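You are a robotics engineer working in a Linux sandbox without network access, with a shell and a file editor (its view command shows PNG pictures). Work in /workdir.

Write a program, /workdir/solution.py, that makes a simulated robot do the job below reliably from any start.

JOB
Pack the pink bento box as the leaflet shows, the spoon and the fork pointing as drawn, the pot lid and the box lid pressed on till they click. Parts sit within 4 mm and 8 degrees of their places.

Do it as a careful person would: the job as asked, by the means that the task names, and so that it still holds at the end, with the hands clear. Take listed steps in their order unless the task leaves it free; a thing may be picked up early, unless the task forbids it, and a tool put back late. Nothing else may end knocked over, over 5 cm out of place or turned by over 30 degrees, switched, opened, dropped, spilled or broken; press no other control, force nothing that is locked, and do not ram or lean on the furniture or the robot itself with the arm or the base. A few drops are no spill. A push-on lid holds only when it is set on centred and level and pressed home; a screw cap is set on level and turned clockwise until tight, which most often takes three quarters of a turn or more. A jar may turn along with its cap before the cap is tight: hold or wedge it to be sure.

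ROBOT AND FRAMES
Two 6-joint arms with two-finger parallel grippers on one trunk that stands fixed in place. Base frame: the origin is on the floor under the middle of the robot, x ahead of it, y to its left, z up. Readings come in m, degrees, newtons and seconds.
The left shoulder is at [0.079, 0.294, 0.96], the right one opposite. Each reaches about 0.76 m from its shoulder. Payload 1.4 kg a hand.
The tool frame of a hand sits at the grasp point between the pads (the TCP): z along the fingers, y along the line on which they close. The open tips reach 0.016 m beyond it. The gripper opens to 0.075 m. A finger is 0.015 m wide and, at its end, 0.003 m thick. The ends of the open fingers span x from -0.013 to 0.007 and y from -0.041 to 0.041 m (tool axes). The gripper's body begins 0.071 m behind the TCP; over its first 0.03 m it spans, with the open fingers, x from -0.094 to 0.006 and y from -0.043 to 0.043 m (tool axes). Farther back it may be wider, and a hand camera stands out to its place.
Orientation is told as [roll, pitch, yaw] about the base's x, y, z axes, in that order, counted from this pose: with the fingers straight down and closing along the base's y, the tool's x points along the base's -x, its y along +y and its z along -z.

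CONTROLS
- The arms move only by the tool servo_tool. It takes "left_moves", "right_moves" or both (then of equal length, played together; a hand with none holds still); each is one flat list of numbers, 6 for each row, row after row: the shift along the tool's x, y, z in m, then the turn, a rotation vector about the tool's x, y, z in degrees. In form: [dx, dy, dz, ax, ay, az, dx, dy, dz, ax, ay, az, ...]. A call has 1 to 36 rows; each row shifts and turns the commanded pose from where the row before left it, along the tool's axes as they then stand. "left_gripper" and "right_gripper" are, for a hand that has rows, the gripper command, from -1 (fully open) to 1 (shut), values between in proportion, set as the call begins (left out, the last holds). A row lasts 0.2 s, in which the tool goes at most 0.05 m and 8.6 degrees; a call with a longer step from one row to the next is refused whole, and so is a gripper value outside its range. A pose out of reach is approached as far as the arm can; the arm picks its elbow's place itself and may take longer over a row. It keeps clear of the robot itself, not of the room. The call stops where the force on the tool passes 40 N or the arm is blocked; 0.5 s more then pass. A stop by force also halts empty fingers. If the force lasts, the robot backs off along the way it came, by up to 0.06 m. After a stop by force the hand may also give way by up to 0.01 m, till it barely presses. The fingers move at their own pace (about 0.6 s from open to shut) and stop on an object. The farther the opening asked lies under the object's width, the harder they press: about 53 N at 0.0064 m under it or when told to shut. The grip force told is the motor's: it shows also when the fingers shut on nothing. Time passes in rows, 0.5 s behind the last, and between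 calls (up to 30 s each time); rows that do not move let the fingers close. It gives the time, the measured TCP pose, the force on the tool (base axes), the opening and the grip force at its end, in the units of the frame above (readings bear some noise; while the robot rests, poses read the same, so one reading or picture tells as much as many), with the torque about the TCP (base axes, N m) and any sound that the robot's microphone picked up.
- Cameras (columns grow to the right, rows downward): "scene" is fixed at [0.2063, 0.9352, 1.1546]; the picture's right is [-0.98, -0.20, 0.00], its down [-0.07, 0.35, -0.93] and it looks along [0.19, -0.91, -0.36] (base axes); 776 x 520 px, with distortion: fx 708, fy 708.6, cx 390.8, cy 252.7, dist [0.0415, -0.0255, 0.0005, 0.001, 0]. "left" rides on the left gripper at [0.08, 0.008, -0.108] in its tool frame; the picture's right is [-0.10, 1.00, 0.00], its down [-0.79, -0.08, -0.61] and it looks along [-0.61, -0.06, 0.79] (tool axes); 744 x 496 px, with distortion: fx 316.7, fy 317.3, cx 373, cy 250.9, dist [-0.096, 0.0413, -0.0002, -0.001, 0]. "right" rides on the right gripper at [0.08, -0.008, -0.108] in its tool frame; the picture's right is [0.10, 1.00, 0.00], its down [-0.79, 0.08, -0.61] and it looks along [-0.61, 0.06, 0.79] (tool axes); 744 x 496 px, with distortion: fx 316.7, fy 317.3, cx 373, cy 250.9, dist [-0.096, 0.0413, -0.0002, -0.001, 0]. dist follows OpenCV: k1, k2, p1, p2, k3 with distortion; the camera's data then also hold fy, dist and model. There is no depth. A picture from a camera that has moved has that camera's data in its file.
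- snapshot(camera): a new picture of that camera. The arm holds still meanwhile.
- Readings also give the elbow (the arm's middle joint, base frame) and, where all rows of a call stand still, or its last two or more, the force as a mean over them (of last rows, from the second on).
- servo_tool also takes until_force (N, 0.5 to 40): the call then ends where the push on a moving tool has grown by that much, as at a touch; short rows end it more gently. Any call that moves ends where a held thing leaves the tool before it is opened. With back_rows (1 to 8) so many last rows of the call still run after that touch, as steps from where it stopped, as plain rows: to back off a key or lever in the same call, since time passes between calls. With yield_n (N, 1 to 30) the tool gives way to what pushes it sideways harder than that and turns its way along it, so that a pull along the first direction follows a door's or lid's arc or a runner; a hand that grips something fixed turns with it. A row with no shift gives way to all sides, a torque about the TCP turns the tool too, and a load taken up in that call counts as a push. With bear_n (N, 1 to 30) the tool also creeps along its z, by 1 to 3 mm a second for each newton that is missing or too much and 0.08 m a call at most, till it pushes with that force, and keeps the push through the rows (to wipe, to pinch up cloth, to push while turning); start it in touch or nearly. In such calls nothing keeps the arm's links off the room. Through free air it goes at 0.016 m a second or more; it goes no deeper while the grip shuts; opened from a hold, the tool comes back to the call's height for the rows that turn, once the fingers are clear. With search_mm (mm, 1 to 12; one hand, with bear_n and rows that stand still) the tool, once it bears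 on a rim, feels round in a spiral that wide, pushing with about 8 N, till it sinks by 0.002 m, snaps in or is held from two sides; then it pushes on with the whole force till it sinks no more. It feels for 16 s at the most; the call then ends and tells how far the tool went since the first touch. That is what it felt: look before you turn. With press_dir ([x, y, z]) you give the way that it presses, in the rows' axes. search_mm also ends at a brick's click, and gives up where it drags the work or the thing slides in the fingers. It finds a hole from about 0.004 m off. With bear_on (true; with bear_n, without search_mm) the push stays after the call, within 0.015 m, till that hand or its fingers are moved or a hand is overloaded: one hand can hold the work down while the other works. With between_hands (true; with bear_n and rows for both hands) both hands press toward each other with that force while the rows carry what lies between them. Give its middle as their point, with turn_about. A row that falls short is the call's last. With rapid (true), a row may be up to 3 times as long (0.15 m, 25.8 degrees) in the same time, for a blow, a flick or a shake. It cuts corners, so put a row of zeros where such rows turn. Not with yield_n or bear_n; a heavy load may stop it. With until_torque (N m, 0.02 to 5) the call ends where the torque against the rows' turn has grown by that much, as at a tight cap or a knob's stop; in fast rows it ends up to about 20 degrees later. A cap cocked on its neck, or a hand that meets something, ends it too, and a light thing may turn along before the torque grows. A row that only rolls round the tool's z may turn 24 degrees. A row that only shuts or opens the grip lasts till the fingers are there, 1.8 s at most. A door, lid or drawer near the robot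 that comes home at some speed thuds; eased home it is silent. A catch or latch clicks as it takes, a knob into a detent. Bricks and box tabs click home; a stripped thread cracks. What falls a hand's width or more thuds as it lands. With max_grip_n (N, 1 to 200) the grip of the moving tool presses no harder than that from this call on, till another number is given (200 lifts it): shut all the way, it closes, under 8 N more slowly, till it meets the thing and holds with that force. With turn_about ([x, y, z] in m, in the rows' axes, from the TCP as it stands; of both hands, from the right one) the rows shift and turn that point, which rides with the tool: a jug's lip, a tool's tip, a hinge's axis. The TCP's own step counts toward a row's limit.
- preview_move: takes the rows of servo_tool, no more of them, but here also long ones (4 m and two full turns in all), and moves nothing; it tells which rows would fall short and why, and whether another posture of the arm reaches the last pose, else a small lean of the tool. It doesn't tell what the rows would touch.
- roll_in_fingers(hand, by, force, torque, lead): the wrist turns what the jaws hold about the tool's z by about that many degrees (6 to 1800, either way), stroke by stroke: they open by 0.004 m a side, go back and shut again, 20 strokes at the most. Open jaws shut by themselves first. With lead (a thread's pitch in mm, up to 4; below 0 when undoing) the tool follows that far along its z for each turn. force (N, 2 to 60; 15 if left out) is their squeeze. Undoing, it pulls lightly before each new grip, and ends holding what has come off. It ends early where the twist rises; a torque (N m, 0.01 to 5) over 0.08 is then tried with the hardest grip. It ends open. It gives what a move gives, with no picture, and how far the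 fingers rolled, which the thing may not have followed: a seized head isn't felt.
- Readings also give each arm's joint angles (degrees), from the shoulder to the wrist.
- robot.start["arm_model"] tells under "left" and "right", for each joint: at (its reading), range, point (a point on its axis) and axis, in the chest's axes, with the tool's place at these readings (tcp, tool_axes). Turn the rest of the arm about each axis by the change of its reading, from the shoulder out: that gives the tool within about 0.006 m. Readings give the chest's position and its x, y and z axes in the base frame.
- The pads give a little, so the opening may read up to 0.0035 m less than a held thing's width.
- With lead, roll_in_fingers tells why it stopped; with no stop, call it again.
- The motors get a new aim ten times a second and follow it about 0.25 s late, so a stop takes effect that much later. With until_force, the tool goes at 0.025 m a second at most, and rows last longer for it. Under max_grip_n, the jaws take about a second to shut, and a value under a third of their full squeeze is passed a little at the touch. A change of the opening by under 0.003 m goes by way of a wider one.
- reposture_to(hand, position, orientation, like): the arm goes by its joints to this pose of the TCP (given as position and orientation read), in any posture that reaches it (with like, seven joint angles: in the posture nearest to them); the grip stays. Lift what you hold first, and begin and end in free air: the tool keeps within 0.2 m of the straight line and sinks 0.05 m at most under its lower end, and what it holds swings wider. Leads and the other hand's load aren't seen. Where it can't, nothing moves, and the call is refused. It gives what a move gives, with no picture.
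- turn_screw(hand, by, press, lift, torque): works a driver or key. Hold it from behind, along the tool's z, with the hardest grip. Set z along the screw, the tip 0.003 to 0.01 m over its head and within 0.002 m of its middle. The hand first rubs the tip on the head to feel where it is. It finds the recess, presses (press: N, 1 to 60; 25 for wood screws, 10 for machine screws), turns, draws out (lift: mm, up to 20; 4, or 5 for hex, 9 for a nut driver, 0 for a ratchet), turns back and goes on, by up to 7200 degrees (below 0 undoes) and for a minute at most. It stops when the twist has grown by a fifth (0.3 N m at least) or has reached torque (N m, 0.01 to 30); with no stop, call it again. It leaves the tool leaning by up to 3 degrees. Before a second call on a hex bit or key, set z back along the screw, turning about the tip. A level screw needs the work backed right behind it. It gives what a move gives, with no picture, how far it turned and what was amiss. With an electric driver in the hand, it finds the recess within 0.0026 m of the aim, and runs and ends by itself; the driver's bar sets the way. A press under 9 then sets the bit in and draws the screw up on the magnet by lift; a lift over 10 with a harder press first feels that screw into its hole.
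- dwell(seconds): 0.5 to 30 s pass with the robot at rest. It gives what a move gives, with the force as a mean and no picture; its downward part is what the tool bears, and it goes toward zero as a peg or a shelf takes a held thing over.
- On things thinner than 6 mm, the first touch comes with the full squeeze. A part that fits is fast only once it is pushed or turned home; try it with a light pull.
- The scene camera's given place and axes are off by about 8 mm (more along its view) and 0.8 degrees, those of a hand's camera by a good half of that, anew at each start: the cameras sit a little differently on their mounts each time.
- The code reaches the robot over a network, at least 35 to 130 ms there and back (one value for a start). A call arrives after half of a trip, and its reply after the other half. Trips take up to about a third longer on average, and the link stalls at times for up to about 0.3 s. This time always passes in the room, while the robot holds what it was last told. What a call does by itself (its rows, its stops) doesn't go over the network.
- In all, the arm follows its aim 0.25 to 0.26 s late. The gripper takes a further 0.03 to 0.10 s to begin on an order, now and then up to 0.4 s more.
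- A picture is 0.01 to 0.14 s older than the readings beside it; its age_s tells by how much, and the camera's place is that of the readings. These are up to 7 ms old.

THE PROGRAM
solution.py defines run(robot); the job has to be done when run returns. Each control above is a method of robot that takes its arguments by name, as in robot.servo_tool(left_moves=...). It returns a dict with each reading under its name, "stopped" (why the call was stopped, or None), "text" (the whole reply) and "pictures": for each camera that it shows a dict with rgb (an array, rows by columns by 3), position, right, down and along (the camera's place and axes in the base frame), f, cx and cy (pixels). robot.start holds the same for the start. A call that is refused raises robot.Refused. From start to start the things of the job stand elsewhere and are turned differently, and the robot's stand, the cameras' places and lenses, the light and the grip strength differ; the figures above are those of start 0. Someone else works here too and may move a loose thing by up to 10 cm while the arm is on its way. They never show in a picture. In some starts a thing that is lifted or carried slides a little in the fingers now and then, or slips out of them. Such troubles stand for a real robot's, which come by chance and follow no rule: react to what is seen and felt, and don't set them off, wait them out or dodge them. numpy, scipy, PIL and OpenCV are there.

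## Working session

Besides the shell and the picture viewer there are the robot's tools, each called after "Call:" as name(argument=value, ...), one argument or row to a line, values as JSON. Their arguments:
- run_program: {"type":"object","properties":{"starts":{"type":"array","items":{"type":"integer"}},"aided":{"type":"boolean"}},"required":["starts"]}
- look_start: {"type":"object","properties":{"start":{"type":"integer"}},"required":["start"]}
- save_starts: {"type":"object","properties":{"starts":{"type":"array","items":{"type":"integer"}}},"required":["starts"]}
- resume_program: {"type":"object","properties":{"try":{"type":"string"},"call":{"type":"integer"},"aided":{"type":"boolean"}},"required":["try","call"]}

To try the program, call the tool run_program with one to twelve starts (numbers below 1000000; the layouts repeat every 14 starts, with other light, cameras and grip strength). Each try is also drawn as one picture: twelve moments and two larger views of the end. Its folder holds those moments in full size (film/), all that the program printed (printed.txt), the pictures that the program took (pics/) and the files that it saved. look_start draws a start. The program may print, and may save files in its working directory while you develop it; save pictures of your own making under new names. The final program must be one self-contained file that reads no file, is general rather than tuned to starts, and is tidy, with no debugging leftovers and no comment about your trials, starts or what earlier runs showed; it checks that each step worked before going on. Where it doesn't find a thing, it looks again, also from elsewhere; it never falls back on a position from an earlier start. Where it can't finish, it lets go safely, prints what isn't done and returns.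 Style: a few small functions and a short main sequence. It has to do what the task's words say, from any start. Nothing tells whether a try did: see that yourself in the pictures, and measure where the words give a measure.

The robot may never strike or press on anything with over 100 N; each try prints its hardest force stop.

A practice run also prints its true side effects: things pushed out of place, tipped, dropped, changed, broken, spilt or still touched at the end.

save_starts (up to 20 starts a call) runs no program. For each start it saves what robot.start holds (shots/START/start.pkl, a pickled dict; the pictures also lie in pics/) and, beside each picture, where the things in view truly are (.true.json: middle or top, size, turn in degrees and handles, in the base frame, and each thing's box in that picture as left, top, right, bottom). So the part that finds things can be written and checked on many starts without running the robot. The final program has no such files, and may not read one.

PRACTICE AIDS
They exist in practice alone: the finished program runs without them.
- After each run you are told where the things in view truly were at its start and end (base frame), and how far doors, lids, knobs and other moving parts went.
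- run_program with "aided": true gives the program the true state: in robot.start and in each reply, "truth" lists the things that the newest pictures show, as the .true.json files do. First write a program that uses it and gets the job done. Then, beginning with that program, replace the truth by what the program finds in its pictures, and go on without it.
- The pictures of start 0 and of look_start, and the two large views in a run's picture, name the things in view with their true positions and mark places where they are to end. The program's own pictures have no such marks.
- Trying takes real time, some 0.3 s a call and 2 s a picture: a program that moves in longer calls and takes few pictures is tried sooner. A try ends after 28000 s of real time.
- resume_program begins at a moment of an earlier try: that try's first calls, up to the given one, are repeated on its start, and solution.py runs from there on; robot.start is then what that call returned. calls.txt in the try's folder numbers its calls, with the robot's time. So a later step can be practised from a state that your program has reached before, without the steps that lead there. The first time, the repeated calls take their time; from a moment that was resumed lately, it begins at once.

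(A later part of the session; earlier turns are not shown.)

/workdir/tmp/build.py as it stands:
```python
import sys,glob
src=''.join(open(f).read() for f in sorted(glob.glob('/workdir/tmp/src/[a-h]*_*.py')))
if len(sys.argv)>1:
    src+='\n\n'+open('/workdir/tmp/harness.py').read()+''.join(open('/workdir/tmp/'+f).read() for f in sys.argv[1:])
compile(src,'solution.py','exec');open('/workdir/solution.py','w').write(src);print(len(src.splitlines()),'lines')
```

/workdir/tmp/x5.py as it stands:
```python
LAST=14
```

```bash
cd /workdir/tmp && cat src/e_scene.py src/e2_scene.py src/f_plan.py; ls src
```

```text
# ---------------------------------------------------------------- calibration

# Where the left hand looks from (x, y, z, yaw, tilt); the right hand mirrors it
SURVEY = [(0.27, 0.36, 1.02, 10, 0), (0.45, 0.36, 1.03, 8, 20), (0.43, 0.17, 1.03, -25, 20),
          (0.53, 0.22, 0.91, -70, 20), (0.46, 0.08, 0.9, -55, 10), (0.39, 0.25, 1.0, -75, 10), (0.28, 0.15, 1.02, -35, 3)]
SECOND_SURVEY = [(0.33, 0.48, 0.95, 15, 10), (0.52, 0.48, 0.93, -10, 20), (0.54, 0.3, 0.92, 10, 20), (0.36, 0.25, 0.93, 0, 5),
                 (0.53, 0.12, 0.92, -10, 20), (0.26, 0.1, 0.93, -20, 0)]
FINGER_OUTLINE = np.array([(7.25, 21.2, -45), (6.95, 7.44, -11.2), (6.8, 2.76, 16), (6.8, 0, 16), (-5.4, 0, 16),
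                           (-31.1, 0.9, -14)]) * MM + [0, OPEN / 2, 0]
LANDMARKS = ['box', 'deck', 'lid', 'blue tray', 'yellow tray']
MIDDLE = np.array([0.5, 0.0, TABLE + 2 * MM])


def calibrate_camera(arm, shots):
    """Finds how the camera sits from the outlines of the open fingers, and its colour cast from the table."""
    picture = dict(shots[0].picture, rgb=np.mean([shot.picture['rgb'] for shot in shots], 0))
    edges = [Edge('border', 'dark', apply(inv(arm.mount), (FINGER_OUTLINE * [1, side, 1])[::side])) for side in (1, -1)]
    view = View(picture, np.eye(4), 150 / np.median(picture['rgb'].max(2)))
    fits = [fit(view, edges, frame(x, y), doubt(5, 5, 0.3, 0.3)) for x, y in product((-0.006, 0, 0.006), repeat=2)]
    arm.mount = arm.mount @ inv(max(fits, key=lambda f: f.score).pose)
    view = arm.view(shots[0])
    table = np.array(list(product(np.arange(0.33, 0.7, 0.005), np.arange(-0.3, 0.55, 0.005) * arm.side, [TABLE])))
    colours = view.read(view.rgb, view.project(table[view.sees(table)]))
    colours = colours[tint(colours[None], 'wood')[0] > 0.5]
    gains = WOOD / np.median(colours / colours[:, :1], 0)
    arm.gains = gains / gains.max()


def quality(found):
    return found.score * min(found.seen / 0.8, 1)


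def sightings(view, name, covariance, centre=MIDDLE, radius=0.7, most=3):
    kind = KINDS[name]
    return [fit(view, kind.edges, guess, covariance, 12 if kind.size[0] > 100 else 6)
            for guess in islice(candidates(view, kind, centre, radius), most)]


Sighting = namedtuple('Sighting', 'name pose arm read leverage relative weight')


def landmarks(shots):
    """For each large thing, the good fits that agree with each other."""
    seen = {}
    for shot in shots:
        arm, view, read = shot.arm, shot.arm.view(shot), shot.hands[shot.arm][0]
        for name in LANDMARKS:
            best = max(sightings(view, name, doubt(20, 15, 4, 8), most=2), key=quality, default=None)
            if best and quality(best) > 0.68 and best.seen > 0.6:
                weight = np.linalg.cholesky(inv(4 * best.covariance + doubt(1, 1, 0.25, 0.25))).T
                seen.setdefault(name, []).append(
                    Sighting(name, best.pose, arm, read, arm.leverage(read), inv(arm.corrected(read)) @ best.pose, weight))
    return {name: max(([b for b in group if norm((a.pose - b.pose)[:2, 3]) < 0.06
                        and abs(wrap(yaw_of(a.pose) - yaw_of(b.pose), 180)) < 12] for a in group), key=len)
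            for name, group in seen.items()}


def calibrate_arms(arms, shots):
    """Finds the joints' errors with which the large things lie level and alike in all pictures."""
    seen = landmarks(shots)

    def misfit(values):
        errors, misses = dict(zip(arms, values[:20].reshape(2, 10))), []
        for name, (x, y, turn) in zip(seen, values[20:].reshape(-1, 3)):
            pose = frame(x, y, TABLE + 4 * MM * (name in ('deck', 'lid')), yaw=np.degrees(turn))
            for _, _, arm, read, leverage, relative, weight in seen[name]:
                miss = inv(arm.corrected(read, leverage @ errors[arm]) @ relative) @ pose
                misses.append(weight @ step_of(miss if miss[0, 0] > 0 else miss @ frame(yaw=180)))
        misses = np.concatenate(misses)
        priors = [np.r_[error[:6] / np.radians([0.5, 0.5, 0.7, 4, 3, 3]), resting[arm] @ error / (2.5 * MM), 3 * error[9] / SAG - 3]
                  for arm, error in errors.items()]
        return np.concatenate([misses / (1 + (misses / 2) ** 2) ** 0.3, *priors])

    resting = {arm: arm.leverage(pointing(0.3, arm.base[1], 0.97, 0))[:3] for arm in arms}
    places = [np.r_[group[0].pose[:2, 3], np.radians(yaw_of(group[0].pose))] for group in seen.values()]
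    values = least_squares(misfit, np.concatenate([arm.errors for arm in arms] + places), x_scale=0.01, max_nfev=25).x
    for arm, errors in zip(arms, values[:20].reshape(2, 10)):
        arm.errors = errors


# ---------------------------------------------------------------- the scene

SEARCH_ORDER = ['leaflet', 'blue tray', 'yellow tray', 'box', 'lid', 'deck', 'roll', 'tomato', 'cup', 'short divider',
                'pot lid', 'fork', 'spoon', 'pot', 'long divider']
FAR_AWAY = block(1, 1, 0, 0, 1)[None]


def bear_side(view, box, others):
    """Evidence that the bear, which is yellower than the box, is on the wall toward -y."""
    evidence = 0
    for turn in (0, 180):
        wall = box.pose @ frame(yaw=turn) @ frame(y=-0.058, z=0.028)
        eye = (inv(wall) @ view.pose)[:3, 3]
        spots = apply(wall, [(x + dx, 0, dz) for x in (0, -0.03, 0.03) for dx, dz in product((-0.004, 0, 0.004), repeat=2)])
        if -eye[1] > 0.15 * norm(eye) and view.sees(spots, [others]).all():
            red, green, blue = view.read(view.rgb, view.project(spots)).reshape(3, 9, 3).mean(1).T
            hue = 60 * (green - blue) / np.maximum(red - np.minimum(green, blue), 1)
            evidence += (-1 if turn else 1) * -eye[1] / norm(eye) ** 2 * np.clip(hue[0] - hue[1:].mean() - 6, -6, 6)
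    return evidence


class Scene:
    """The arms, and the things as they were last seen."""

    def __init__(self, robot):
        state = dict(robot.start)
        self.arms = left, right = [Arm(robot, name, state) for name in ('left', 'right')]
        left.other, right.other = right, left
        self.things = []
        self.packed = {}  # each thing's place in the box

    def named(self, name):
        return [thing for thing in self.things if thing.name == name]

    @property
    def box(self):
        return self.named('box')[0]

    @property
    def busy(self):
        """The arm that worked last, for the other one is parked higher."""
        return min(self.arms, key=lambda arm: arm.pose[2, 3])

    def solids(self, near, within, *but):
        """The solids of the things about a point."""
        return np.concatenate([FAR_AWAY] + [
            thing.solids() for thing in self.things if thing not in but and thing.box not in but and
            (thing.name == 'leaflet' or norm(thing.pose[:2, 3] - near[:2]) < within + thing.kind.size[0] * 0.8 * MM)])

    def vacant(self, pose, *but):
        trays = self.named('blue tray') + self.named('yellow tray')
        return gap(self.solids(pose[:3, 3], 0.1, *trays, *but), pose[None, :3, 3] + 3 * MM * UP)[0] > 4 * MM

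    def standing(self, pose):
        """The pose set upright on the table or on a tray."""
        on_tray = any((abs((inv(tray.pose) @ pose)[:2, 3]) < [0.13, 0.15]).all()
                      for tray in self.named('blue tray') + self.named('yellow tray'))
        return frame(*pose[:2, 3], TABLE + 4 * MM * on_tray, yaw=yaw_of(pose))

    def let_rest(self, thing):
        """Takes the thing to stand upright on whatever lies under it."""
        inside = thing is not self.box and (abs((inv(self.box.pose) @ thing.pose)[:2, 3]) < [0.085, 0.055]).all()
        thing.rest_in(self.box if inside else None)
        if inside:
            thing.place = frame(*thing.place[:2, 3], (43.5 if self.named('deck')[0] in self.packed else 4) * MM,
                                yaw=yaw_of(thing.place))
        else:
            thing.pose = self.standing(thing.pose)

    def tour(self, poses):
        shots = []
        for arm in self.arms:
            arm.other.park()
            for x, y, z, yaw, tilt in poses:
                arm.travel(pointing(x, y * arm.side, z, yaw * arm.side, tilt), opening=OPEN)
                shots.append(arm.shoot())
            arm.park()
        return shots

    def missing(self, name):
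        return (4 if name == 'roll' else 1) - len(self.named(name))

    def gather(self, views, name):
        """Adds the things of a kind that are still missing and that the pictures agree on."""
        missing = self.missing(name)
        found = [(quality(f) ** 4 / norm(f.pose[:3, 3] - view.pose[:3, 3]) ** 2, f) for view in views if missing
                 for f in sightings(view, name, doubt(10, 3, 0.7, 6), most=missing + 2) if quality(f) > 0.5]

        def support(pose):
            return [(weight, f.pose) for weight, f in found if norm(f.pose[:2, 3] - pose[:2, 3]) < 0.018
                    and abs(wrap(yaw_of(f.pose) - yaw_of(pose), KINDS[name].period or 1)) < 20]

        for _, best in sorted(found, key=lambda item: -item[0] - sum(weight for weight, _ in support(item[1].pose))):
            if missing and quality(best) > 0.6 and ('tray' in name or self.vacant(best.pose)):
                weights, poses = zip(*support(best.pose))
                pose = frame(*np.average(poses, 0, weights)[:3, 3], yaw=yaw_of(best.pose))
                self.things.append(Thing(name, self.standing(pose)))
                missing -= 1

    def take_stock(self, shots):
        views = [shot.arm.view(shot) for shot in shots]
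        for name in SEARCH_ORDER:
            self.gather(views, name)
            for thing, view in product(self.named(name), views):
                if name in ('leaflet', 'box', 'lid', 'deck', 'roll'):
                    view.hide(thing.corners())
        return views

    def orient_box(self, views):
        box = self.box
        if sum(bear_side(view, box, self.solids(box.pose[:3, 3], 0.2, box)) for view in views) < 0:
            box.pose = box.pose @ frame(yaw=180)


# ---------------------------------------------------------------- planning

HOVER = 0.06
STOP_COST = 3.5
# Where the fingertips go in a thing's frame and how wide it is there (mm), their heading and lean, and what that costs
Spot = namedtuple('Spot', 'x y z width heading lean cost', defaults=(0, 0, 0))
# The grip in N, by how many degrees the closing fingers may twist and tip the thing, and by how many mm they let go
Hold = namedtuple('Hold', 'force twist tip spots let_go', defaults=(6,))
HANDLE = [Spot(0, 0, 2.5, 14), Spot(38, 0, 2.5, 14, cost=3)]
HOLDS = {
    'box': Hold(40, 0, 0, [spot for side in (1, -1) for spot in (Spot(15, 56.5 * side, 44, 3), Spot(86.5 * side, 15, 44, 3, 90))]),
    'long divider': Hold(40, 50, 7, [Spot(-27, 0, 22, 3)]),
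    'short divider': Hold(40, 10, 7, [Spot(0, 0, 22, 3)]),
    'roll': Hold(10, 0, 0, [Spot(0, 0, 17, 34), Spot(0, 0, 17, 35, lean=8), Spot(0, 0, 17, 35, lean=-8)]),
    'pot': Hold(15, 0, 0, [Spot(0, 0, 9, 32), Spot(0, 0, 14, 32, cost=3)]),
    'cup': Hold(10, 0, 0, [Spot(0, 0, 11, 43.5)]),
    'pot lid': Hold(20, 0, 0, [Spot(0, 0, 4, 33.5)]),
    'tomato': Hold(8, 0, 0, [Spot(0, 0, 7.5, 27)], let_go=3),
    'deck': Hold(40, 0, 7, [Spot(0, 0, 5, 6)]),
    'fork': Hold(25, 30, 7, HANDLE + [Spot(-33, 0, 2, 22, cost=4)]),
    'spoon': Hold(25, 30, 7, HANDLE + [Spot(-43, 0, 2, 26, cost=4)]),
    'lid': Hold(40, 10, 7, [Spot(0, 0, 14.5, 16)]),
}
# A way to hold a thing that is at a given pose: the tool goes to pose @ turn @ grasp
Way = namedtuple('Way', 'cost arm grasp width turn opening')
Move = namedtuple('Move', 'cost pick place')


def cost_of(option):
    return option.cost


@cache
def grasps(name):
    """Tool poses in the thing's frame, each with its spot, the frame of that spot, and its tilt."""
    period, result = KINDS[name].period, []
    for spot, back, tilt in product(HOLDS[name].spots, (0, 180) if period else (0,), [*range(0, 51, 5), 53, 56, 58]):
        height = spot.z + 4 * np.cos(np.radians(tilt)) + 6.8 * np.sin(np.radians(tilt))
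        pivot = frame(yaw=back * (period == 180)) @ frame(spot.x * MM, spot.y * MM, height * MM, yaw=back * (period == 360))
        result.append((pivot @ pointing(0, 0, 0, spot.heading, tilt, spot.lean) @ frame(z=-0.012), spot, pivot, tilt))
    return result


@cache
def turns(name, picking):
    """The turns of a thing that do no harm, each with its cost and how much wider the hand opens, the cheapest first."""
    hold, period = HOLDS[name], KINDS[name].period
    if picking and period:
        options = [(4 * (yaw / (hold.twist + 1)) ** 2 + abs(yaw) / 10 + abs(roll) / 4, frame(roll=roll, yaw=yaw), abs(yaw) * 0.6)
                   for yaw, roll in product(range(-hold.twist, hold.twist + 1, 10), {0, hold.tip, -hold.tip})]
    else:
        options = [(0, frame(yaw=yaw), 0) for yaw in range(0, 360, 360 if name == 'box' else period or 10)]
    margins = [(0, 22, 0), (0.8, 14, 0), (2.5, 8, 0)] if picking else [(0, hold.let_go, 0)]
    margins += [(7, 8, 2.8), (7, 8, -2.8)] * (picking and period == 360)
    return sorted(((cost + extra, turn @ frame(y=aside * MM), (wider + margin) * MM)
                   for (cost, turn, wider), (extra, margin, aside) in product(options, margins)), key=lambda item: item[0])


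def strain(arm, tool, points, solids, care):
    """How awkward a tool pose is: near the joints' limits, near other things, or unsteady with a straight arm."""
    slack, bend, *_ = arm.posture(tool)
    if slack < 2 or arm.posture(raised(tool, HOVER)).slack < 0:
        return np.inf
    hand = apply(tool, points)
    room = min(gap(solids, hand).min(), hand[points[:, 2] < -0.04, 2].min() - TABLE) / MM
    return ((max(20 - slack, 0) / 9) ** 2 + 2 / slack + care * (max(80 - bend, 0) / 25) ** 2
            + (max(8 - room, 0) / 4) ** 2 + 3 * max(-room, 0) + 15 * (room < -0.7))


def ways(scene, thing, pose, purpose, budget=np.inf):
    """For each arm and grasp, the best way to 'pick' the thing from the pose, or to 'stop' or 'place' it there."""
    solids, picking, result = scene.solids(pose[:3, 3], 0.2, thing), purpose == 'pick', []
    choices = list(product(scene.arms, grasps(thing.name)))
    for (arm, (grasp, spot, pivot, tilt)), limit in zip(choices, np.broadcast_to(budget, len(choices))):
        best = Way(np.inf, arm, grasp, spot.width * MM, None, None)
        cost = spot.cost * picking + ((tilt - 18) / 25) ** 2 + abs(spot.lean) / 16
        if purpose == 'place':
            cost += np.inf if spot.cost else (max(tilt - 30, 0) / 7) ** 2
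        for extra, turn, wider in turns(thing.name, picking):
            if cost + extra + 0.05 >= min(best.cost, limit):
                break
            turn, opening = pivot @ turn @ inv(pivot) if picking else turn, min(best.width + wider, OPEN)
            tool = pose @ turn @ grasp
            total = cost + extra + strain(arm, tool, hand_points(opening, best.width), solids, 0.2 if picking else 1)
            if picking and total < best.cost:
                total += 3 * sum(norm(step_of(inv(tool) @ tried) / np.repeat([0.02, 0.25], 3)) < 1 for tried in thing.tried)
                if thing.kind.period and abs(yaw_of(turn)) > 5:
                    total += 6 * (gap(solids, apply(pose @ turn @ inv(thing.pose), thing.corners())).min() < 2 * MM)
            best = min(best, best._replace(cost=total, turn=turn, opening=opening), key=cost_of)
        result.append(best)
    return result


def best_move(picks, places):
    return min((Move(pick.cost + place.cost, pick, place) for pick, place in zip(picks, places)), key=cost_of)


def free_pose(scene, thing, yaws, wanted, ignored=()):
    """An upright pose on the table or on a tray, with room about it, near the wanted place and the first yaw."""
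    step = 5 * MM
    grid = np.stack(np.meshgrid(np.arange(0.18, 0.7, step), np.arange(-0.55, 0.55, step), [TABLE + 9 * MM]), -1)[:, :, 0]
    table = ConvexHull(np.vstack([other.corners()[:, :2] for other in scene.things if other.name != 'leaflet'])).equations
    room = gap(scene.solids(MIDDLE, 1, thing, *ignored), grid.reshape(-1, 3)).reshape(grid.shape[:2])
    room = np.minimum(room, 0.02 - (grid[..., :2] @ table[:, :2].T + table[:, 2]).max(2)).astype('f4')
    costs = []
    for yaw in yaws:
        shape = np.zeros((51, 51), 'u1')
        cells = apply(frame(yaw=yaw), ring(*thing.kind.size[:2], thing.kind.corner, 0))[:, :2] / step + 25
        cv2.fillConvexPoly(shape, np.rint(cells).astype('i4'), 1)
        least = cv2.erode(room, shape, borderValue=0)
        costs.append(norm(grid[..., :2] - wanted, axis=2) + abs(yaw - yaws[0]) * MM - 3 * np.minimum(least, 0.035) + (least < 6 * MM))
    turn, row, column = np.unravel_index(np.argmin(costs), np.shape(costs))
    return scene.standing(frame(*grid[row, column], yaw=yaws[turn]))


def plan(scene, thing, goal, purpose):
    """The move to the goal, or to a stop on the way where the thing can be taken anew; and that stop."""
    picks, places = ways(scene, thing, thing.pose, 'pick'), ways(scene, thing, goal, purpose)
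    pick_costs, place_costs = np.minimum([[way.cost for way in picks], [way.cost for way in places]], 999)
    best, stop = best_move(picks, places), None
    total = best.cost
    for y, yaw in product((0.15, -0.15, 0), range(0, thing.kind.period or 1, 45)):
        if total > pick_costs.min() + place_costs.min() + STOP_COST + 0.7:
            pose = free_pose(scene, thing, [yaw], (0.41, y))
            first = best_move(picks, ways(scene, thing, pose, 'stop', total - STOP_COST - place_costs.min() - pick_costs))
            if first.cost < np.inf:
                second = best_move(ways(scene, thing, pose, 'pick', total - STOP_COST - first.cost - place_costs), places)
                if first.cost + STOP_COST + second.cost < total:
                    best, stop, total = first, pose, first.cost + STOP_COST + second.cost
    return best, stop
a_geom.py
b2_arm.py
b_shapes.py
c_vision.py
d_arm.py
e2_scene.py
e_scene.py
f_plan.py
g_skills.py
h_main.py
```

```bash
cd /workdir/tmp && cat src/g_skills.py
```

```text
# ---------------------------------------------------------------- looking and picking up

PADS = frame(z=0.008)


def refit(scene, view, thing, covariance, guess=None, reach=12):
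    guess = thing.pose if guess is None else guess
    return fit(view, thing.kind.edges, guess, covariance, reach, [scene.solids(guess[:3, 3], 0.15, thing)])


def like(pose, earlier, period):
    """Of the poses in which a thing looks the same, the one turned least from the earlier one."""
    turn = wrap(yaw_of(earlier) - yaw_of(pose))
    return pose @ frame(yaw=period * round(turn / period) if period else turn)


def spot(scene, view, thing):
    """Finds a loose thing where it was last seen, or round about; tells whether it did."""
    loosely = prior = doubt(6, 2, 0.5, 4)
    reach, enough = (24, 0.15) if thing.kind.size[1] > 100 else (12, 0.25)
    if 'divider' in thing.name and abs(unit((inv(thing.pose) @ view.pose)[:3, 3])[1]) < 0.25:
        prior = loosely * np.diag([1e-4, 1, 1e-3, 1, 1e-2, 1])  # seen edge-on, it only shows how it lies across
    best = refit(scene, view, thing, prior, reach=reach)
    if best.score < 0.6 or best.seen < enough:
        for leaflet in scene.named('leaflet'):
            view.hide(leaflet.corners())
        guesses = (guess for guess in candidates(view, thing.kind, thing.pose[:3, 3], 0.14) if scene.vacant(guess, thing))
        for found in [refit(scene, view, thing, loosely, guess) for guess in islice(guesses, 3)]:
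            if (found.seen > 0.4 and abs(found.pose - thing.pose)[2, 3] < 6 * MM
                    and found.score > max(best.score * (best.seen > enough) + 0.1, 0.6)):
                best = found
    if best.score > 0.4 and best.seen > enough:
        thing.pose = like(best.pose, thing.pose, thing.kind.period)
        return True
    return False


def view_from_above(arm, point, height=0.135):
    arm.other.park()
    heading = np.degrees(np.arctan2(*(point - arm.base)[1::-1]))
    arm.travel(arm.drawn_in(frame(*point[:2], TABLE + height, yaw=heading) @ pointing(-0.04, 0, 0, 0, 5)), opening=OPEN)
    return arm.view()


def holds(way):
    return max(way.width - 6 * MM, 0.3 * way.width) < way.arm.opening < way.width + 1.2 * MM


def pick(scene, thing, way):
    """Grips the thing and gives its pose in the tool's frame. What lies in the box is found by way of the box."""
    arm, grasp, planned = way.arm, way.turn @ way.grasp, thing.pose
    thing.tried.append(planned @ grasp)
    arm.other.park()
    if 'divider' in thing.name and not thing.box:
        sides = [raised(planned @ frame(y=y) @ grasp, HOVER + 0.02) for y in (0.09, -0.09)]
        arm.travel(min(sides, key=lambda tool: norm(tool[:3, 3] - arm.base)), opening=way.opening)
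        spot(scene, arm.view(), thing)
        arm.follow(raised(planned @ grasp, HOVER))
    else:
        arm.travel(raised(planned @ grasp, HOVER), opening=way.opening)
    for heights, leeway in (((35, 20, 8), 0.02), ((3, 0), 0.008)):
        seen = spot(scene, arm.view(), thing.box or thing)
        if not seen or norm(step_of(inv(planned) @ thing.pose) / [leeway, leeway, 1, 1, 1, 0.3]) > 1:
            raise Trouble(f'the {thing.name} is not where it was')
        planned = thing.pose
        for height in heights:
            arm.follow(raised(planned @ grasp, height * MM), touching=height < 5)
    slid = step_of(inv(arm.pose) @ planned @ grasp) * [1, 0, 1, 0, 1, 0]
    arm.send([STILL] * 2, 0, max_grip_n=HOLDS[thing.name].force)
    if not holds(way):
        arm.send([STILL] * 2, way.opening)
        raise Trouble(f'the {thing.name} was not gripped')
    thing.rest_in(None)
    return motion(slid) @ inv(way.grasp)


# ---------------------------------------------------------------- carrying

RIM = 0.058
# How a thing may sit off in the fingers, and how many pixels that makes: as gripped, shifted, or turned
SLIDES = [(np.diag(np.r_[np.array([shift, 0.4, shift]) * MM, np.radians([0.4, turn, 0.4])] ** 2), reach)
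          for shift, turn, reach in ((1.2, 1, 6), (5, 1, 24), (5, 10, 24))]


class Carry:
    """A thing on its way to a place, which is given in the frame of the box or else of the base.

    Offsets from the place are in mm and degrees, along and about the axes of that frame.
    """

    def __init__(self, scene, thing, way, place, box=None):
        self.scene, self.thing, self.way, self.arm, self.place, self.box = scene, thing, way, way.arm, place, box
        self.gripped = self.held = None
        self.attempt = 0

    @property
    def goal(self):
        return self.box.pose @ self.place if self.box else self.place

    @property
    def axes(self):
        axes = self.box.pose.copy() if self.box else np.eye(4)
        axes[:3, 3] = self.goal[:3, 3]
        return axes

    @property
    def offset(self):
        step = step_of(inv(self.axes) @ self.arm.pose @ self.held @ inv(self.goal) @ self.axes)
        return np.r_[step[:3] / MM, np.degrees(step[3:])]

    def tool(self, x=0, y=0, z=0, **angles):
        return self.axes @ frame(x * MM, y * MM, z * MM, **angles) @ inv(self.axes) @ self.goal @ inv(self.held)

    def take(self):
        self.gripped = self.held = pick(self.scene, self.thing, self.way)

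    def check(self, done):
        self.thing.pose = self.arm.pose @ self.held
        if not holds(self.way):
            raise Trouble(f'the {self.thing.name} slipped out')
        return done

    def lift(self):
        for height in (0.015, HOVER - 0.015):
            self.check(self.arm.follow(raised(self.arm.pose, height), stride=0.015))

    def go(self, touching=False, push=0, **offset):
        return self.check(self.arm.follow(self.tool(**offset), stride=0.015, touching=touching, push=push))

    def lower(self, *heights, **offset):
        for height in heights:
            self.go(z=height, **offset)
            if self.offset[2] > height + 6:
                raise Blocked(f'the {self.thing.name} has met something')

    def find_in_hand(self, view):
        tool, in_pads = self.arm.pose, inv(PADS) @ self.gripped
        edges = [edge._replace(corners=apply(in_pads, edge.corners)) for edge in self.thing.kind.edges]
        others = [self.scene.solids(tool[:3, 3], 0.15, self.thing)]
        best = firm = None
        for prior, reach in SLIDES:
            found = fit(view, edges, tool @ PADS, prior, reach, others)
            firm = firm or found
            if not best or found.score > max(best.score + 0.12, 0.45):
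                best = found
        if best.score > 0.4:
            self.held = inv(tool) @ best.pose @ in_pads
        if best is not firm:
            self.gripped = self.held
        self.thing.pose = tool @ self.held

    def look(self, first=False):
        """Measures how the thing sits in the hand, and where the box is."""
        view = self.arm.view()
        self.find_in_hand(view)
        if self.box and not first:
            found = refit(self.scene, view, self.box, doubt(2, 1.5, 0.5, 1))
            if found.seen < 0.15:
                return
            if found.score > 0.4:
                self.box.pose = found.pose
                return
        if self.box and not spot(self.scene, view, self.box):
            raise Blocked('the box is not where it was')

    def arrive(self, **offset):
        self.lift()
        offset.setdefault('z', (RIM - self.place[2, 3]) / MM + 15 if self.box else 30)
        self.check(self.arm.travel(self.tool(**offset)))
        self.look(first=True)
        return offset['z']

    def release(self):
        self.arm.follow(self.arm.pose, touching=True)
        self.thing.pose, self.held = levelled(self.goal), None
        self.thing.rest_in(self.box)
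        self.arm.send([STILL] * 2, self.way.width + HOLDS[self.thing.name].let_go * MM)
        self.arm.follow(self.arm.pose @ frame(z=-0.02), stride=0.01)
        self.arm.follow(raised(self.arm.pose, HOVER - 0.015))

    def deliver(self, set_down):
        for self.attempt in range(4):
            try:
                return set_down(self)
            except Blocked as trouble:
                print(f'Trying again: {trouble}.')
        raise Trouble(f'the {self.thing.name} does not get to its place')

    def give_up(self):
        """Frees the hand; what it still holds is set down where there is room."""
        if self.held is not None and holds(self.way):
            near = self.thing.pose[:3, 3] + 0.12 * unit(self.arm.base - self.thing.pose[:3, 3])
            self.box, self.place = None, free_pose(self.scene, self.thing, [yaw_of(self.thing.pose)], near[:2])
            with suppress(Trouble):
                return self.deliver(lay)
            return self.release()
        self.arm.follow(raised(self.arm.pose, HOVER))


# ---------------------------------------------------------------- setting down

def settle(carry, height=2):
    """Lets go once the thing is right over its place; lifts it a little where it seems to drag."""
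    for leeway, lift in ((1, 0), (1.2, 0), (1.3, 4), (1.5, 0), (1.8, 4), (2, 0)):
        if lift:
            carry.go(z=height + lift)
        carry.go(touching=True, z=height)
        if norm(carry.offset[:2]) < leeway and carry.offset[2] < height + 1.5:
            break
    carry.release()


def lay(carry, aside=0):
    height = carry.arrive(x=aside)
    carry.lower(*np.linspace(height - 5, 25, 3), x=aside)
    carry.look()
    carry.lower(19, x=aside / 2)
    carry.lower(13, 8)
    settle(carry)


def lay_roll(carry):
    """On the way down it keeps away from the wall or divider beside its place."""
    lay(carry, 3 if carry.place[0, 3] < -0.043 else -3)


def lay_in_cup(carry):
    carry.place[:2, 3] = (carry.place + carry.scene.named('cup')[0].place)[:2, 3] / 2
    lay(carry)


def slot(carry, across, height, guided=True):
    """Feels a thing in between ribs or pegs of this height.

    Across them lies the box's x (0) or y (1). Lengthwise, the walls may guide it.
    """
    def aim(offset, sideways):
        return dict(zip('xy', np.where(np.arange(2) == across, sideways, offset[:2] * guided)))

    carry.go(z=height + 13, **aim(carry.offset, 0))
    carry.look()
    start = carry.offset
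    carry.lower(height + 8, **aim(start, 0))
    for sideways in (0, 1.2, -1.2, 2.5, -2.5):
        carry.lower(height + 4, **aim(start, sideways))
        carry.go(touching=True, z=height - 8, **aim(start, sideways))
        if carry.offset[2] < height - 3:
            break
    carry.look()
    if carry.offset[2] > height - 2.5 or abs(carry.offset[across]) > 3.5:
        raise Blocked(f'the {carry.thing.name} does not slip in')
    for z in (height / 2, 2, -3):
        carry.go(touching=True, z=z, **aim(carry.offset, carry.offset[across]))
    carry.release()


def slot_long(carry):
    height = carry.arrive(yaw=25)
    carry.lower(height - 5, height - 11, 48, yaw=25)
    carry.go(touching=True, z=47, yaw=10)
    carry.go(touching=True, z=47)
    slot(carry, 0, 35)


def slot_short(carry):
    height = carry.arrive(x=-7)
    carry.lower(height - 5, height - 11, 48, x=-7)
    carry.go(touching=True, z=47, x=2.5)
    slot(carry, 1, 35)


def lay_cutlery(carry):
    height = carry.arrive()
    carry.go(z=height - 6)
    slot(carry, 1, 5.5, guided=False)


def clicked(arm):
    return any(sound in arm.state['text'] for sound in ('click', 'snap'))


def press_home(carry, forces):
    for force in forces:
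        carry.go(push=force, **dict(zip('xyz', carry.offset)))
        if clicked(carry.arm):
            return True
    return False


def cap_pot(carry):
    """Presses the lid on where the pot stands, then brings both to their place."""
    pot = carry.scene.named('pot')[0]
    carry.place[:2, 3] = pot.place[:2, 3]
    height = carry.arrive()
    carry.lower(height - 5, 25)
    carry.look()
    aim = dict(zip('xy', (0, 2, -2, 0)[carry.attempt] * unit((inv(carry.axes) @ carry.arm.pose)[:2, 0])))
    carry.lower(18, 13, 8, **aim)
    carry.go(touching=True, z=0, **aim)
    if not press_home(carry, (5, 9, 14)):
        raise Blocked('the pot lid does not click')
    carry.place[:2, 3] = carry.scene.packed[pot][:2, 3]
    settle(carry, carry.offset[2] + 2)


def hook_in(carry, height, side):
    """Brings one corner in first, from inside (1) or outside (-1) the wall, and lays the rest level against it."""
    x, y = np.sign(apply(inv(carry.axes), carry.arm.base)[:2])

    def stage(z, shift, tilt, touching=True):
        carry.go(touching, x=x * side * shift, y=y * side * shift, z=z, roll=-y * 7 * tilt, pitch=x * 5 * tilt)

    stage(height + 25, -3.5, 1, False)
    stage(height + 17, -3.5, 1, False)
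    stage(height + 4, -3.5, 1)
    stage(height + 3, 3, 1)
    stage(height - 3, 4.5, 0.5)
    stage(height - 9, 6, 0)


def arrive_beside(carry, height):
    """A wide thing hides the box from above, so the box is looked at from beside it."""
    carry.arrive(y=125 * np.sign(apply(inv(carry.axes), carry.arm.base)[1]), z=height)
    carry.go(z=height)
    carry.look()


def nest_deck(carry):
    arrive_beside(carry, 49)
    hook_in(carry, 18, 1)
    carry.go(touching=True, z=-3, **dict(zip('xy', carry.offset)))
    if carry.offset[2] > 7:
        raise Blocked('the deck does not go in')
    carry.release()


def close_box(carry):
    arrive_beside(carry, 40)
    hook_in(carry, 9, -1)
    if not press_home(carry, (5, 12, 20, 28)):
        raise Blocked('the lid does not click')
    carry.release()
```

```bash
cd /workdir/tmp && cat src/h_main.py; cat harness.py; cat rep.py; python build.py x5.py
```

```text
# ---------------------------------------------------------------- the job

# The place in the box as the leaflet shows it, and from how high above it the thing is let go
Step = namedtuple('Step', 'name x y z yaw set_down drop', defaults=(0,))
STEPS = [
    Step('long divider', 0, 0, 4, 90, slot_long),
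    Step('short divider', 43.3, 0, 4, 0, slot_short),
    *[Step('roll', x, y, 4, 0, lay_roll) for x, y in product((-22.4, -63.4), (27.4, -27.4))],
    Step('pot', 43.3, 28.3, 4, 0, lay),
    Step('cup', 43.3, -28.3, 4, 0, lay),
    Step('pot lid', 43.3, 28.3, 18, 0, cap_pot),
    Step('tomato', 43.3, -28.3, 7, 0, lay_in_cup, drop=13),  # the fingers would jam in the cup
    Step('deck', 0, 0, 40, 0, nest_deck),
    Step('fork', 0, -30, 43.5, 0, lay_cutlery),
    Step('spoon', 0, 30, 43.5, 0, lay_cutlery),
    Step('lid', 0, 0, 49, 0, close_box),
]
STATION = (0.4, 0.0)
# Nothing guides these things to their places; they are shifted if they miss them by more mm than this
LOOSE = {'roll': 3, 'pot': 5, 'cup': 2.3, 'pot lid': 3, 'tomato': np.inf, 'fork': 3, 'spoon': 3}


def place_of(step):
    return frame(step.x * MM, step.y * MM, step.z * MM, yaw=step.yaw)


def survey(scene):
    shots = scene.tour(SURVEY)
    for arm in scene.arms:
        calibrate_camera(arm, [shot for shot in shots if shot.arm is arm])
    calibrate_arms(scene.arms, shots)
    views = scene.take_stock(shots)
    if any(map(scene.missing, SEARCH_ORDER)):
        views += scene.take_stock(scene.tour(SECOND_SURVEY))
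    if any(map(scene.missing, HOLDS)):
        raise Trouble('not found: ' + ', '.join(filter(scene.missing, HOLDS)))
    scene.orient_box(views)


def search(scene, thing):
    """Looks for a thing round about where it was last seen, then all over the table."""
    point = thing.pose[:3, 3]
    scene.let_rest(thing)
    for height, arm in product((0.135, 0.22), sorted(scene.arms, key=lambda arm: norm(arm.base - point))):
        if norm((arm.base - point)[:2]) < 0.75 and spot(scene, view_from_above(arm, point, height), thing):
            return scene.let_rest(thing)
    scene.things.remove(thing)
    scene.take_stock(scene.tour(SECOND_SURVEY + SURVEY[:3]))
    if scene.missing(thing.name):
        raise Trouble(f'the {thing.name} is nowhere to be seen')
    found = scene.named(thing.name)[-1]
    thing.pose = like(found.pose, thing.pose, thing.kind.period)
    scene.things[scene.things.index(found)] = thing
    scene.let_rest(thing)


def bring(scene, thing, place, set_down, box=None):
    """Brings a thing to a place, by way of a stop where one grip will not do for both."""
    for _ in range(8):
        move, stop = plan(scene, thing, *((box.pose @ place, 'place') if box else (place, 'stop')))
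        if move.cost == np.inf:
            raise Trouble(f'the {thing.name} is out of reach')
        direct = stop is None
        carry = Carry(scene, thing, move.pick, (place if direct else stop) @ move.place.turn, box if direct else None)
        try:
            carry.take()
            if direct:
                return carry.deliver(set_down)
            carry.deliver(lay)
        except Trouble as trouble:
            print(f'Trying again: {trouble}.')
            carry.give_up()
            if box and carry.gripped is not None:
                search(scene, box)
                inspect(scene, scene.busy, scene.packed)
            search(scene, thing)
    raise Trouble(f'the {thing.name} could not be brought to its place')


def station_box(scene):
    """Sets the box lengthwise before the robot, where both arms are steady; small things there go aside."""
    box = scene.box
    small = [thing for thing in scene.things if thing.name in LOOSE]
    station = Thing('box', free_pose(scene, box, [180, 165, 195], STATION, small))
    for thing in small:
        if gap(np.array([block(176, 116, 18, -9, 58)]) @ inv(station.pose), thing.corners()).min() < 0.02:
            scene.things.append(station)
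            aside = free_pose(scene, thing, [yaw_of(thing.pose)], (0.42, -0.25 if thing.kind.period else 0.25))
            scene.things.remove(station)
            bring(scene, thing, aside, lay)
    bring(scene, box, station.pose, lay)


def inspect(scene, arm, places):
    """Looks into the box. Gives, for each thing that is seen about at its place, by how much it misses it."""
    box, misses = scene.box, {}
    view = view_from_above(arm, box.pose[:3, 3])
    if scene.named('lid')[0] in places or spot(scene, view, box):
        for thing, place in places.items():
            guess = box.pose @ place
            found = refit(scene, view, thing, doubt(4 if thing.name in (*LOOSE, 'lid') else 1, 0.2, 0.2, 2), guess)
            if found.score > 0.4 and found.seen > 0.4:
                thing.rest_in(box)
                thing.pose = like(found.pose, guess, thing.kind.period)
                misses[thing] = (thing.place - place)[:2, 3]
    return misses


def shift(scene, thing, miss):
    """Makes up for a small miss without lifting the thing out."""
    way, target = min(ways(scene, thing, thing.pose, 'pick'), key=cost_of), thing.place[:2, 3] - miss
    thing.shifts += 1
    if way.cost > 15:
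        return
    carry = Carry(scene, thing, way, thing.place, scene.box)
    try:
        carry.take()
        carry.place = inv(scene.box.pose) @ way.arm.pose @ carry.held
        carry.place[:2, 3] = target
        carry.go(z=5, **dict(zip('xy', carry.offset)))
        carry.look()
        carry.go(z=4)
        settle(carry)
    except Trouble as trouble:
        print(f'Trying again: {trouble}.')
        carry.give_up()


def needed_shifts(scene, misses):
    """The things to shift, each with its miss. The pot goes by its lid, and the tomato with its cup."""
    cup, tomato, pot, lid = (scene.named(name)[0] for name in ('cup', 'tomato', 'pot', 'pot lid'))
    needed = {thing: miss for thing, miss in misses.items() if norm(miss) > LOOSE.get(thing.name, np.inf) * MM}
    if lid in scene.packed:
        needed.pop(pot, None)
    if tomato in scene.packed:
        needed.pop(cup, None)
        both = [misses[thing] for thing in (cup, tomato) if thing in misses]
        if both and max(map(norm, both)) > 3.2 * MM and norm(np.mean(both, 0)) > MM:
            needed[cup] = np.mean(both, 0)
    return [(thing, miss) for thing, miss in needed.items() if thing.shifts < 4]


def pack(scene, step):
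    box, place = scene.box, place_of(step)
    thing = min((thing for thing in scene.named(step.name) if thing not in scene.packed),
                key=lambda thing: norm((thing.pose - box.pose)[:3, 3]))
    for _ in range(3):
        bring(scene, thing, raised(place, step.drop * MM), step.set_down, box)
        for arm in (scene.busy, scene.busy.other):
            misses = inspect(scene, arm, scene.packed | {thing: place})
            if thing in misses:
                scene.packed[thing] = place
                while needed := needed_shifts(scene, misses):
                    shift(scene, *needed[0])
                    misses = inspect(scene, scene.busy, scene.packed)
                return
        search(scene, thing)
    raise Trouble(f'the {thing.name} does not stay in its place')


def run(robot):
    scene = Scene(robot)
    try:
        survey(scene)
        station_box(scene)
        for step in STEPS:
            pack(scene, step)
        print('The box is packed and closed.')
    except (Trouble, robot.Refused) as trouble:
        print(f'Stopped: {trouble}. Not packed:', ', '.join(step.name for step in STEPS[len(scene.packed):]))
    for arm in scene.arms:
        arm.park()
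import pickle, time, os, glob, traceback, builtins
def print(*a,**k):
    with open('log.txt','a') as f: builtins.print(*a,file=f)
np.set_printoptions(suppress=True,linewidth=200,precision=1,legacy='1.25')
NAME={'pink bento box':'box','long white divider':'long divider','short teal divider':'short divider','rice roll':'roll','white sauce pot':'pot','yellow fluted cup':'cup','green pot lid':'pot lid','cherry tomato':'tomato','cream cutlery deck':'deck','orange baby fork':'fork','blue baby spoon':'spoon','teal bento lid':'lid','blue tray':'blue tray','yellow tray':'yellow tray','bento box leaflet':'leaflet'}
def tpose(t): return frame(*t['centre'][:2],t['foot_top_z'][0],yaw=t['yaw'])
def e6(M): return step_of(M)*np.r_[[1e3]*3,[57.3]*3]
def p6(M): return np.r_[M[:3,3]*1e3,angles_of(M)]
def f1(v): return '['+' '.join(f'{x:.1f}' for x in v)+']'
def note(r): return ' '.join([r['stopped'] or '']+[l for l in r['text'].split('\n') if not l.startswith(('time','left','right','chest','stops so far')) and l.strip()]).strip()
class Spy:
    def __init__(s,robot): s.r=robot;s.start=robot.start;s.n=s.last=0;s.calls=[];s.shots=[];s.truth=None;s.scene=None;s.Refused=robot.Refused
    def __getattr__(s,name):
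        def call(**k):
            r=getattr(s.r,name)(**k);s.n+=1
            if name!='snapshot':
                s.last=s.n
                if note(r): print(f'   [{s.n}] !!',note(r)[:300])
            s.calls.append((s.n,name,k,{a:b for a,b in r.items() if a!='pictures'}))
            if name=='snapshot':
                s.truth=r.get('truth');p=dict(r['pictures'][k['camera']]);p['rgb']=cv2.imencode('.png',np.asarray(p['rgb'],'u1'))[1]
                s.shots.append(dict(n=s.n,cam=k['camera'],pic=p,truth=s.truth,**dump(s.scene)));s.shots[-1]['read']={a:b for a,b in s.shots[-1]['read'].items()}
            return r
        return call
def dump(sc): return dict(read={k:v for k,v in sc.arms[0].state.items() if k not in('pictures','truth')},arms=[(a.mount,a.errors,a.gains) for a in sc.arms],trail=[a.trail.copy() for a in sc.arms],things=[(t.name,t.pose.copy()) for t in sc.things])
def restore(sc,d):
    for a,(m,e,g) in zip(sc.arms,d['arms']): a.mount,a.errors,a.gains=m,e,g
    sc.things=[Thing(n,p) for n,p in d['things']]
    for a,t in zip(sc.arms,d.get('trail',[])): a.trail=t
def finish(spy): pickle.dump(dict(calls=spy.calls,shots=spy.shots,end=dump(spy.scene)),open('log.pkl','wb'))
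def compare(sc,T):
    out=[]
    for th in sc.things:
        c=[t for t in T if NAME.get(t['name'])==th.name]
        if not c: out.append(f'{th.name} ?');continue
        t=min(c,key=lambda t:norm(th.pose[:2,3]-t['centre'][:2]));e=e6(inv(tpose(t))@th.pose)
        if norm(e[:2])>6 or abs(wrap(e[5],360 if th.name=='box' else th.kind.period or 1))>5: out.append(f"{th.name} {norm(e[:2]):.0f}"+(f"/{wrap(e[5],360 if th.name=='box' else th.kind.period):.0f}" if th.kind.period else ''))
    print('STOCK',len(sc.things),', '.join(out))
def tr(name,near=None):
    c=[t for t in SPY.truth or [] if NAME.get(t['name'])==name]
    if not c: return None
    return min(c,key=lambda t:norm(np.array(t['centre'][:2])-(near[:2,3] if near is not None else 0)))
def rel(name,near,place):
    t,b=tr(name,near),tr('box')
    if not t or not b: return '?'
    M=inv(tpose(b))@tpose(t);return f"{f1((M-place)[:3,3]*1e3)} yaw {wrap(yaw_of(M)-yaw_of(place),KINDS[name].period or 1e-9):.1f} tilt {t['tilt']}"
def terr(th):
    t=tr(th.name,th.pose)
    if not t: return '?'
    return f"{f1(e6(inv(like(tpose(t),th.pose,th.kind.period))@th.pose))} tilt {t['tilt']}"
def cp(tag,**extra):
    d=dump(SPY.scene);d['extra']=extra;d['n']=SPY.last;pickle.dump(d,open(f'cp_{SPY.last}.pkl','wb'));print(f'== {tag} call {SPY.last} t={d["read"]["time"]:.0f} cpu={time.process_time():.0f}')
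def begin(robot):
    global SPY
    cv2.setNumThreads(1)
    SPY=Spy(robot);sc=SPY.scene=Scene(SPY)
    if robot.start['time']>0:
        for f in sorted(glob.glob('/workdir/runs/*/cp_*.pkl'),reverse=True)[:3000]:
            d=pickle.load(open(f,'rb'))
            if abs(d['read']['time']-robot.start['time'])<3 and all(norm(np.array(d['read'][k])-robot.start[k])<.002 for k in('left_position','right_position')):
                restore(sc,d);SPY.n=SPY.last=d['n'];print('resumed',f,d['read']['time'],robot.start['time']);return sc,d['extra']
        raise SystemExit('no checkpoint')
    return sc,None
_refit,_fit,_plan,_pick=refit,fit,plan,pick
LASTFITS=[]
def fit(view,edges,guess,*a):
    f=_fit(view,edges,guess,*a);LASTFITS.append((guess,f));return f
def refit(scene,view,thing,covariance,guess=None,reach=12):
    f=_refit(scene,view,thing,covariance,guess,reach);g=thing.pose if guess is None else guess
    if not QUIET or thing.name=='box': print(f"   [{SPY.n}] fit {thing.name} {f.score:.2f}/{f.seen:.2f} moved {f1(e6(inv(g)@f.pose))} true {terr(Thing(thing.name,f.pose))}")
    SPY.shots[-1].setdefault('fits',[]).append((thing.name,g,tuple(f),dump(scene)['things'])+((thing,) if QUIET else ()));return f
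def plan(scene,thing,goal,purpose):
    m,stop=_plan(scene,thing,goal,purpose);g=goal if stop is None else stop
    if m.cost<np.inf:
        a=m.pick.arm;A,B=thing.pose@m.pick.turn@m.pick.grasp,g@m.place.turn@m.place.grasp
        print(f"  plan {thing.name} {a.name} {m.pick.cost:.1f} {p6(A).round()} b{a.posture(A).bend:.0f} -> {m.place.cost:.1f} {p6(B).round()} b{a.posture(B).bend:.0f}",'STOP' if stop is not None else '')
    return m,stop
def pick(scene,thing,way):
    h=_pick(scene,thing,way);print(f"   [{SPY.n}] gripped w {way.arm.opening*1e3:.1f} slid {f1(e6(h@way.grasp))}");return h
def sc_(c,tag): a=c.arm;print(f"   [{SPY.n}] {tag} off {f1(c.offset)} F {f1(a.reading('contact_force'))} w {a.opening*1e3:.1f}")
_go,_look,_release=Carry.go,Carry.look,Carry.release
def go(c,touching=False,push=0,**o): r=_go(c,touching,push,**o);sc_(c,'go'+'T'*touching+(f' P{push}' if push else '')+' '+' '.join(f'{k[0] if k!="yaw" else k}{v:.1f}' for k,v in o.items()));return r
def look(c,*a,**k):
    h=c.held;LASTFITS.clear()
    try: return _look(c,*a,**k)
    finally:
        (g,f),(_,s),(_,s2)=LASTFITS[:3]
        SPY.shots[-1].setdefault('fits',[]).insert(0,(c.thing.name,c.thing.pose,(c.thing.pose,f.score,f.seen,None),dump(c.scene)['things']));SPY.shots[-1]['carry']=dict(name=c.thing.name,guess=g,held0=h,held=c.held,gripped=c.gripped,place=c.place.copy(),box=c.box and c.box.pose,offset=c.offset)
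        sc_(c,f'look {f.score:.2f},{s.score:.2f},{s2.score:.2f}/{f.seen:.2f} {f1(e6(c.held@inv(h)))}{" SLID" if c.held is c.gripped and c.held is not h else ""} true '+(rel(c.thing.name,c.thing.pose,c.place) if c.box else terr(c.thing)))
def release(c):
    if c.box and c.thing.name in WATCH: c.arm.shoot();sc_(c,'before release true '+rel(c.thing.name,c.goal,c.place))
    _release(c)
WATCH=['roll','pot','cup','tomato']
Carry.go,Carry.look,Carry.release=go,look,release
_inspect,_shift=inspect,shift
def inspect(sc,arm,packed):
    global QUIET
    QUIET=True;m=_inspect(sc,arm,packed);QUIET=False;F={id(x[4]):x for x in SPY.shots[-1].get('fits',[])};SPY.shots[-1]['packed']=[(sc.things.index(t),p) for t,p in packed.items()]
    out=[]
    for t,p in packed.items():
        if id(t) in F and (t is list(packed)[-1] or t.name in LOOSE and F[id(t)][2][2]>.4):
            out.append(f"{t.name} {F[id(t)][2][1]:.2f}/{F[id(t)][2][2]:.2f} {f1(m[t]*1e3) if t in m else '-'}={rel(t.name,sc.box.pose@p,p).split(' yaw')[0]}")
    SPY.shots[-1]['fits']=[x[:4] for x in SPY.shots[-1].get('fits',[])]
    print(f'   [{SPY.n}] INSPECT {arm.name[0]}','; '.join(out));return m
def shift(sc,th,miss): print('  SHIFT',th.name,f1(miss*1e3));_shift(sc,th,miss)
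QUIET=False
def run(robot):
    sc,ex=begin(robot)
    try:
        if ex is None:
            survey(sc);compare(sc,[t for s in SPY.shots for t in s['truth'] or []]);ex=dict(i=-1,packed=[]);cp('surveyed',**ex)
        if ex['i']<0: station_box(sc)
        packed=sc.packed={sc.things[k]:place_of(STEPS[j]) for j,k in enumerate(ex['packed'])}
        for t in packed: t.rest_in(sc.box)
        for i in range(max(ex['i'],0),LAST+1):
            cp(f'step {i} {STEPS[i].name if i<14 else ""}',i=i,packed=[sc.things.index(t) for t in packed])
            if i==LAST: break
            pack(sc,STEPS[i]);th=list(packed)[-1];print('  END',th.name,rel(th.name,th.pose,place_of(STEPS[i])))
            if i==9: print('  ALL',' '.join(rel(t.name,sc.box.pose@p,p).split(' yaw')[0] for t,p in packed.items()))
    except Exception: print('FAIL',traceback.format_exc()[-700:])
    finally:
        for a in sc.arms: a.park()
        finish(SPY)
import sys,glob,re,itertools
for r in sys.argv[1:]:
  for d in sorted(glob.glob(f'/workdir/runs/{r}*')):
    out=[];last=''
    for l in open(d+'/log.txt',errors='ignore'):
        l=l.strip()
        if 'stops so far' in l and 'stopped' not in l: continue
        if l.startswith('=='): last=l
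        if l.startswith('STOCK'): out.append(l.replace(' leaflet ?','').replace('STOCK ','S'))
        elif l.startswith('END'): out.append(re.sub(r' yaw -?0.0| tilt 0|END | 0.0(?=\])','',l).replace(' divider',''))
        elif l.startswith('SHIFT'): out.append('>'+l[6:].split(' [')[0])
        elif l.startswith('Trying'): out.append('!'+l[18:-1].replace('is not where it was','lost').replace('was not gripped','nogrip'))
        elif 'SLID' in l: out.append('SLID'+l.split(']')[0][1:])
        elif l.endswith('STOP'): out.append('stop')
        elif re.search(r'!! [^h]',l): out.append(l[:70])
        elif re.search(r'Trouble:|Error|^Stopped',l): out.append(l.replace('<run_path>.','')[:90])
        elif l.startswith('ALL'): out.append('ALL '+' '.join(f'{(float(a)**2+float(b)**2)**.5:.1f}' for a,b in re.findall(r'\[(\S+) (\S+) ',l)[2:]))
    s=';'.join(out)+';'
    s=re.sub(r'((?:[^;]+;){1,2})\1+',lambda m:f'{len(m.group(0))//len(m.group(1))}x({m.group(1)[:-1]});',s)
    print('#',d.split('/')[-1],s,last[3:])
1619 lines
```

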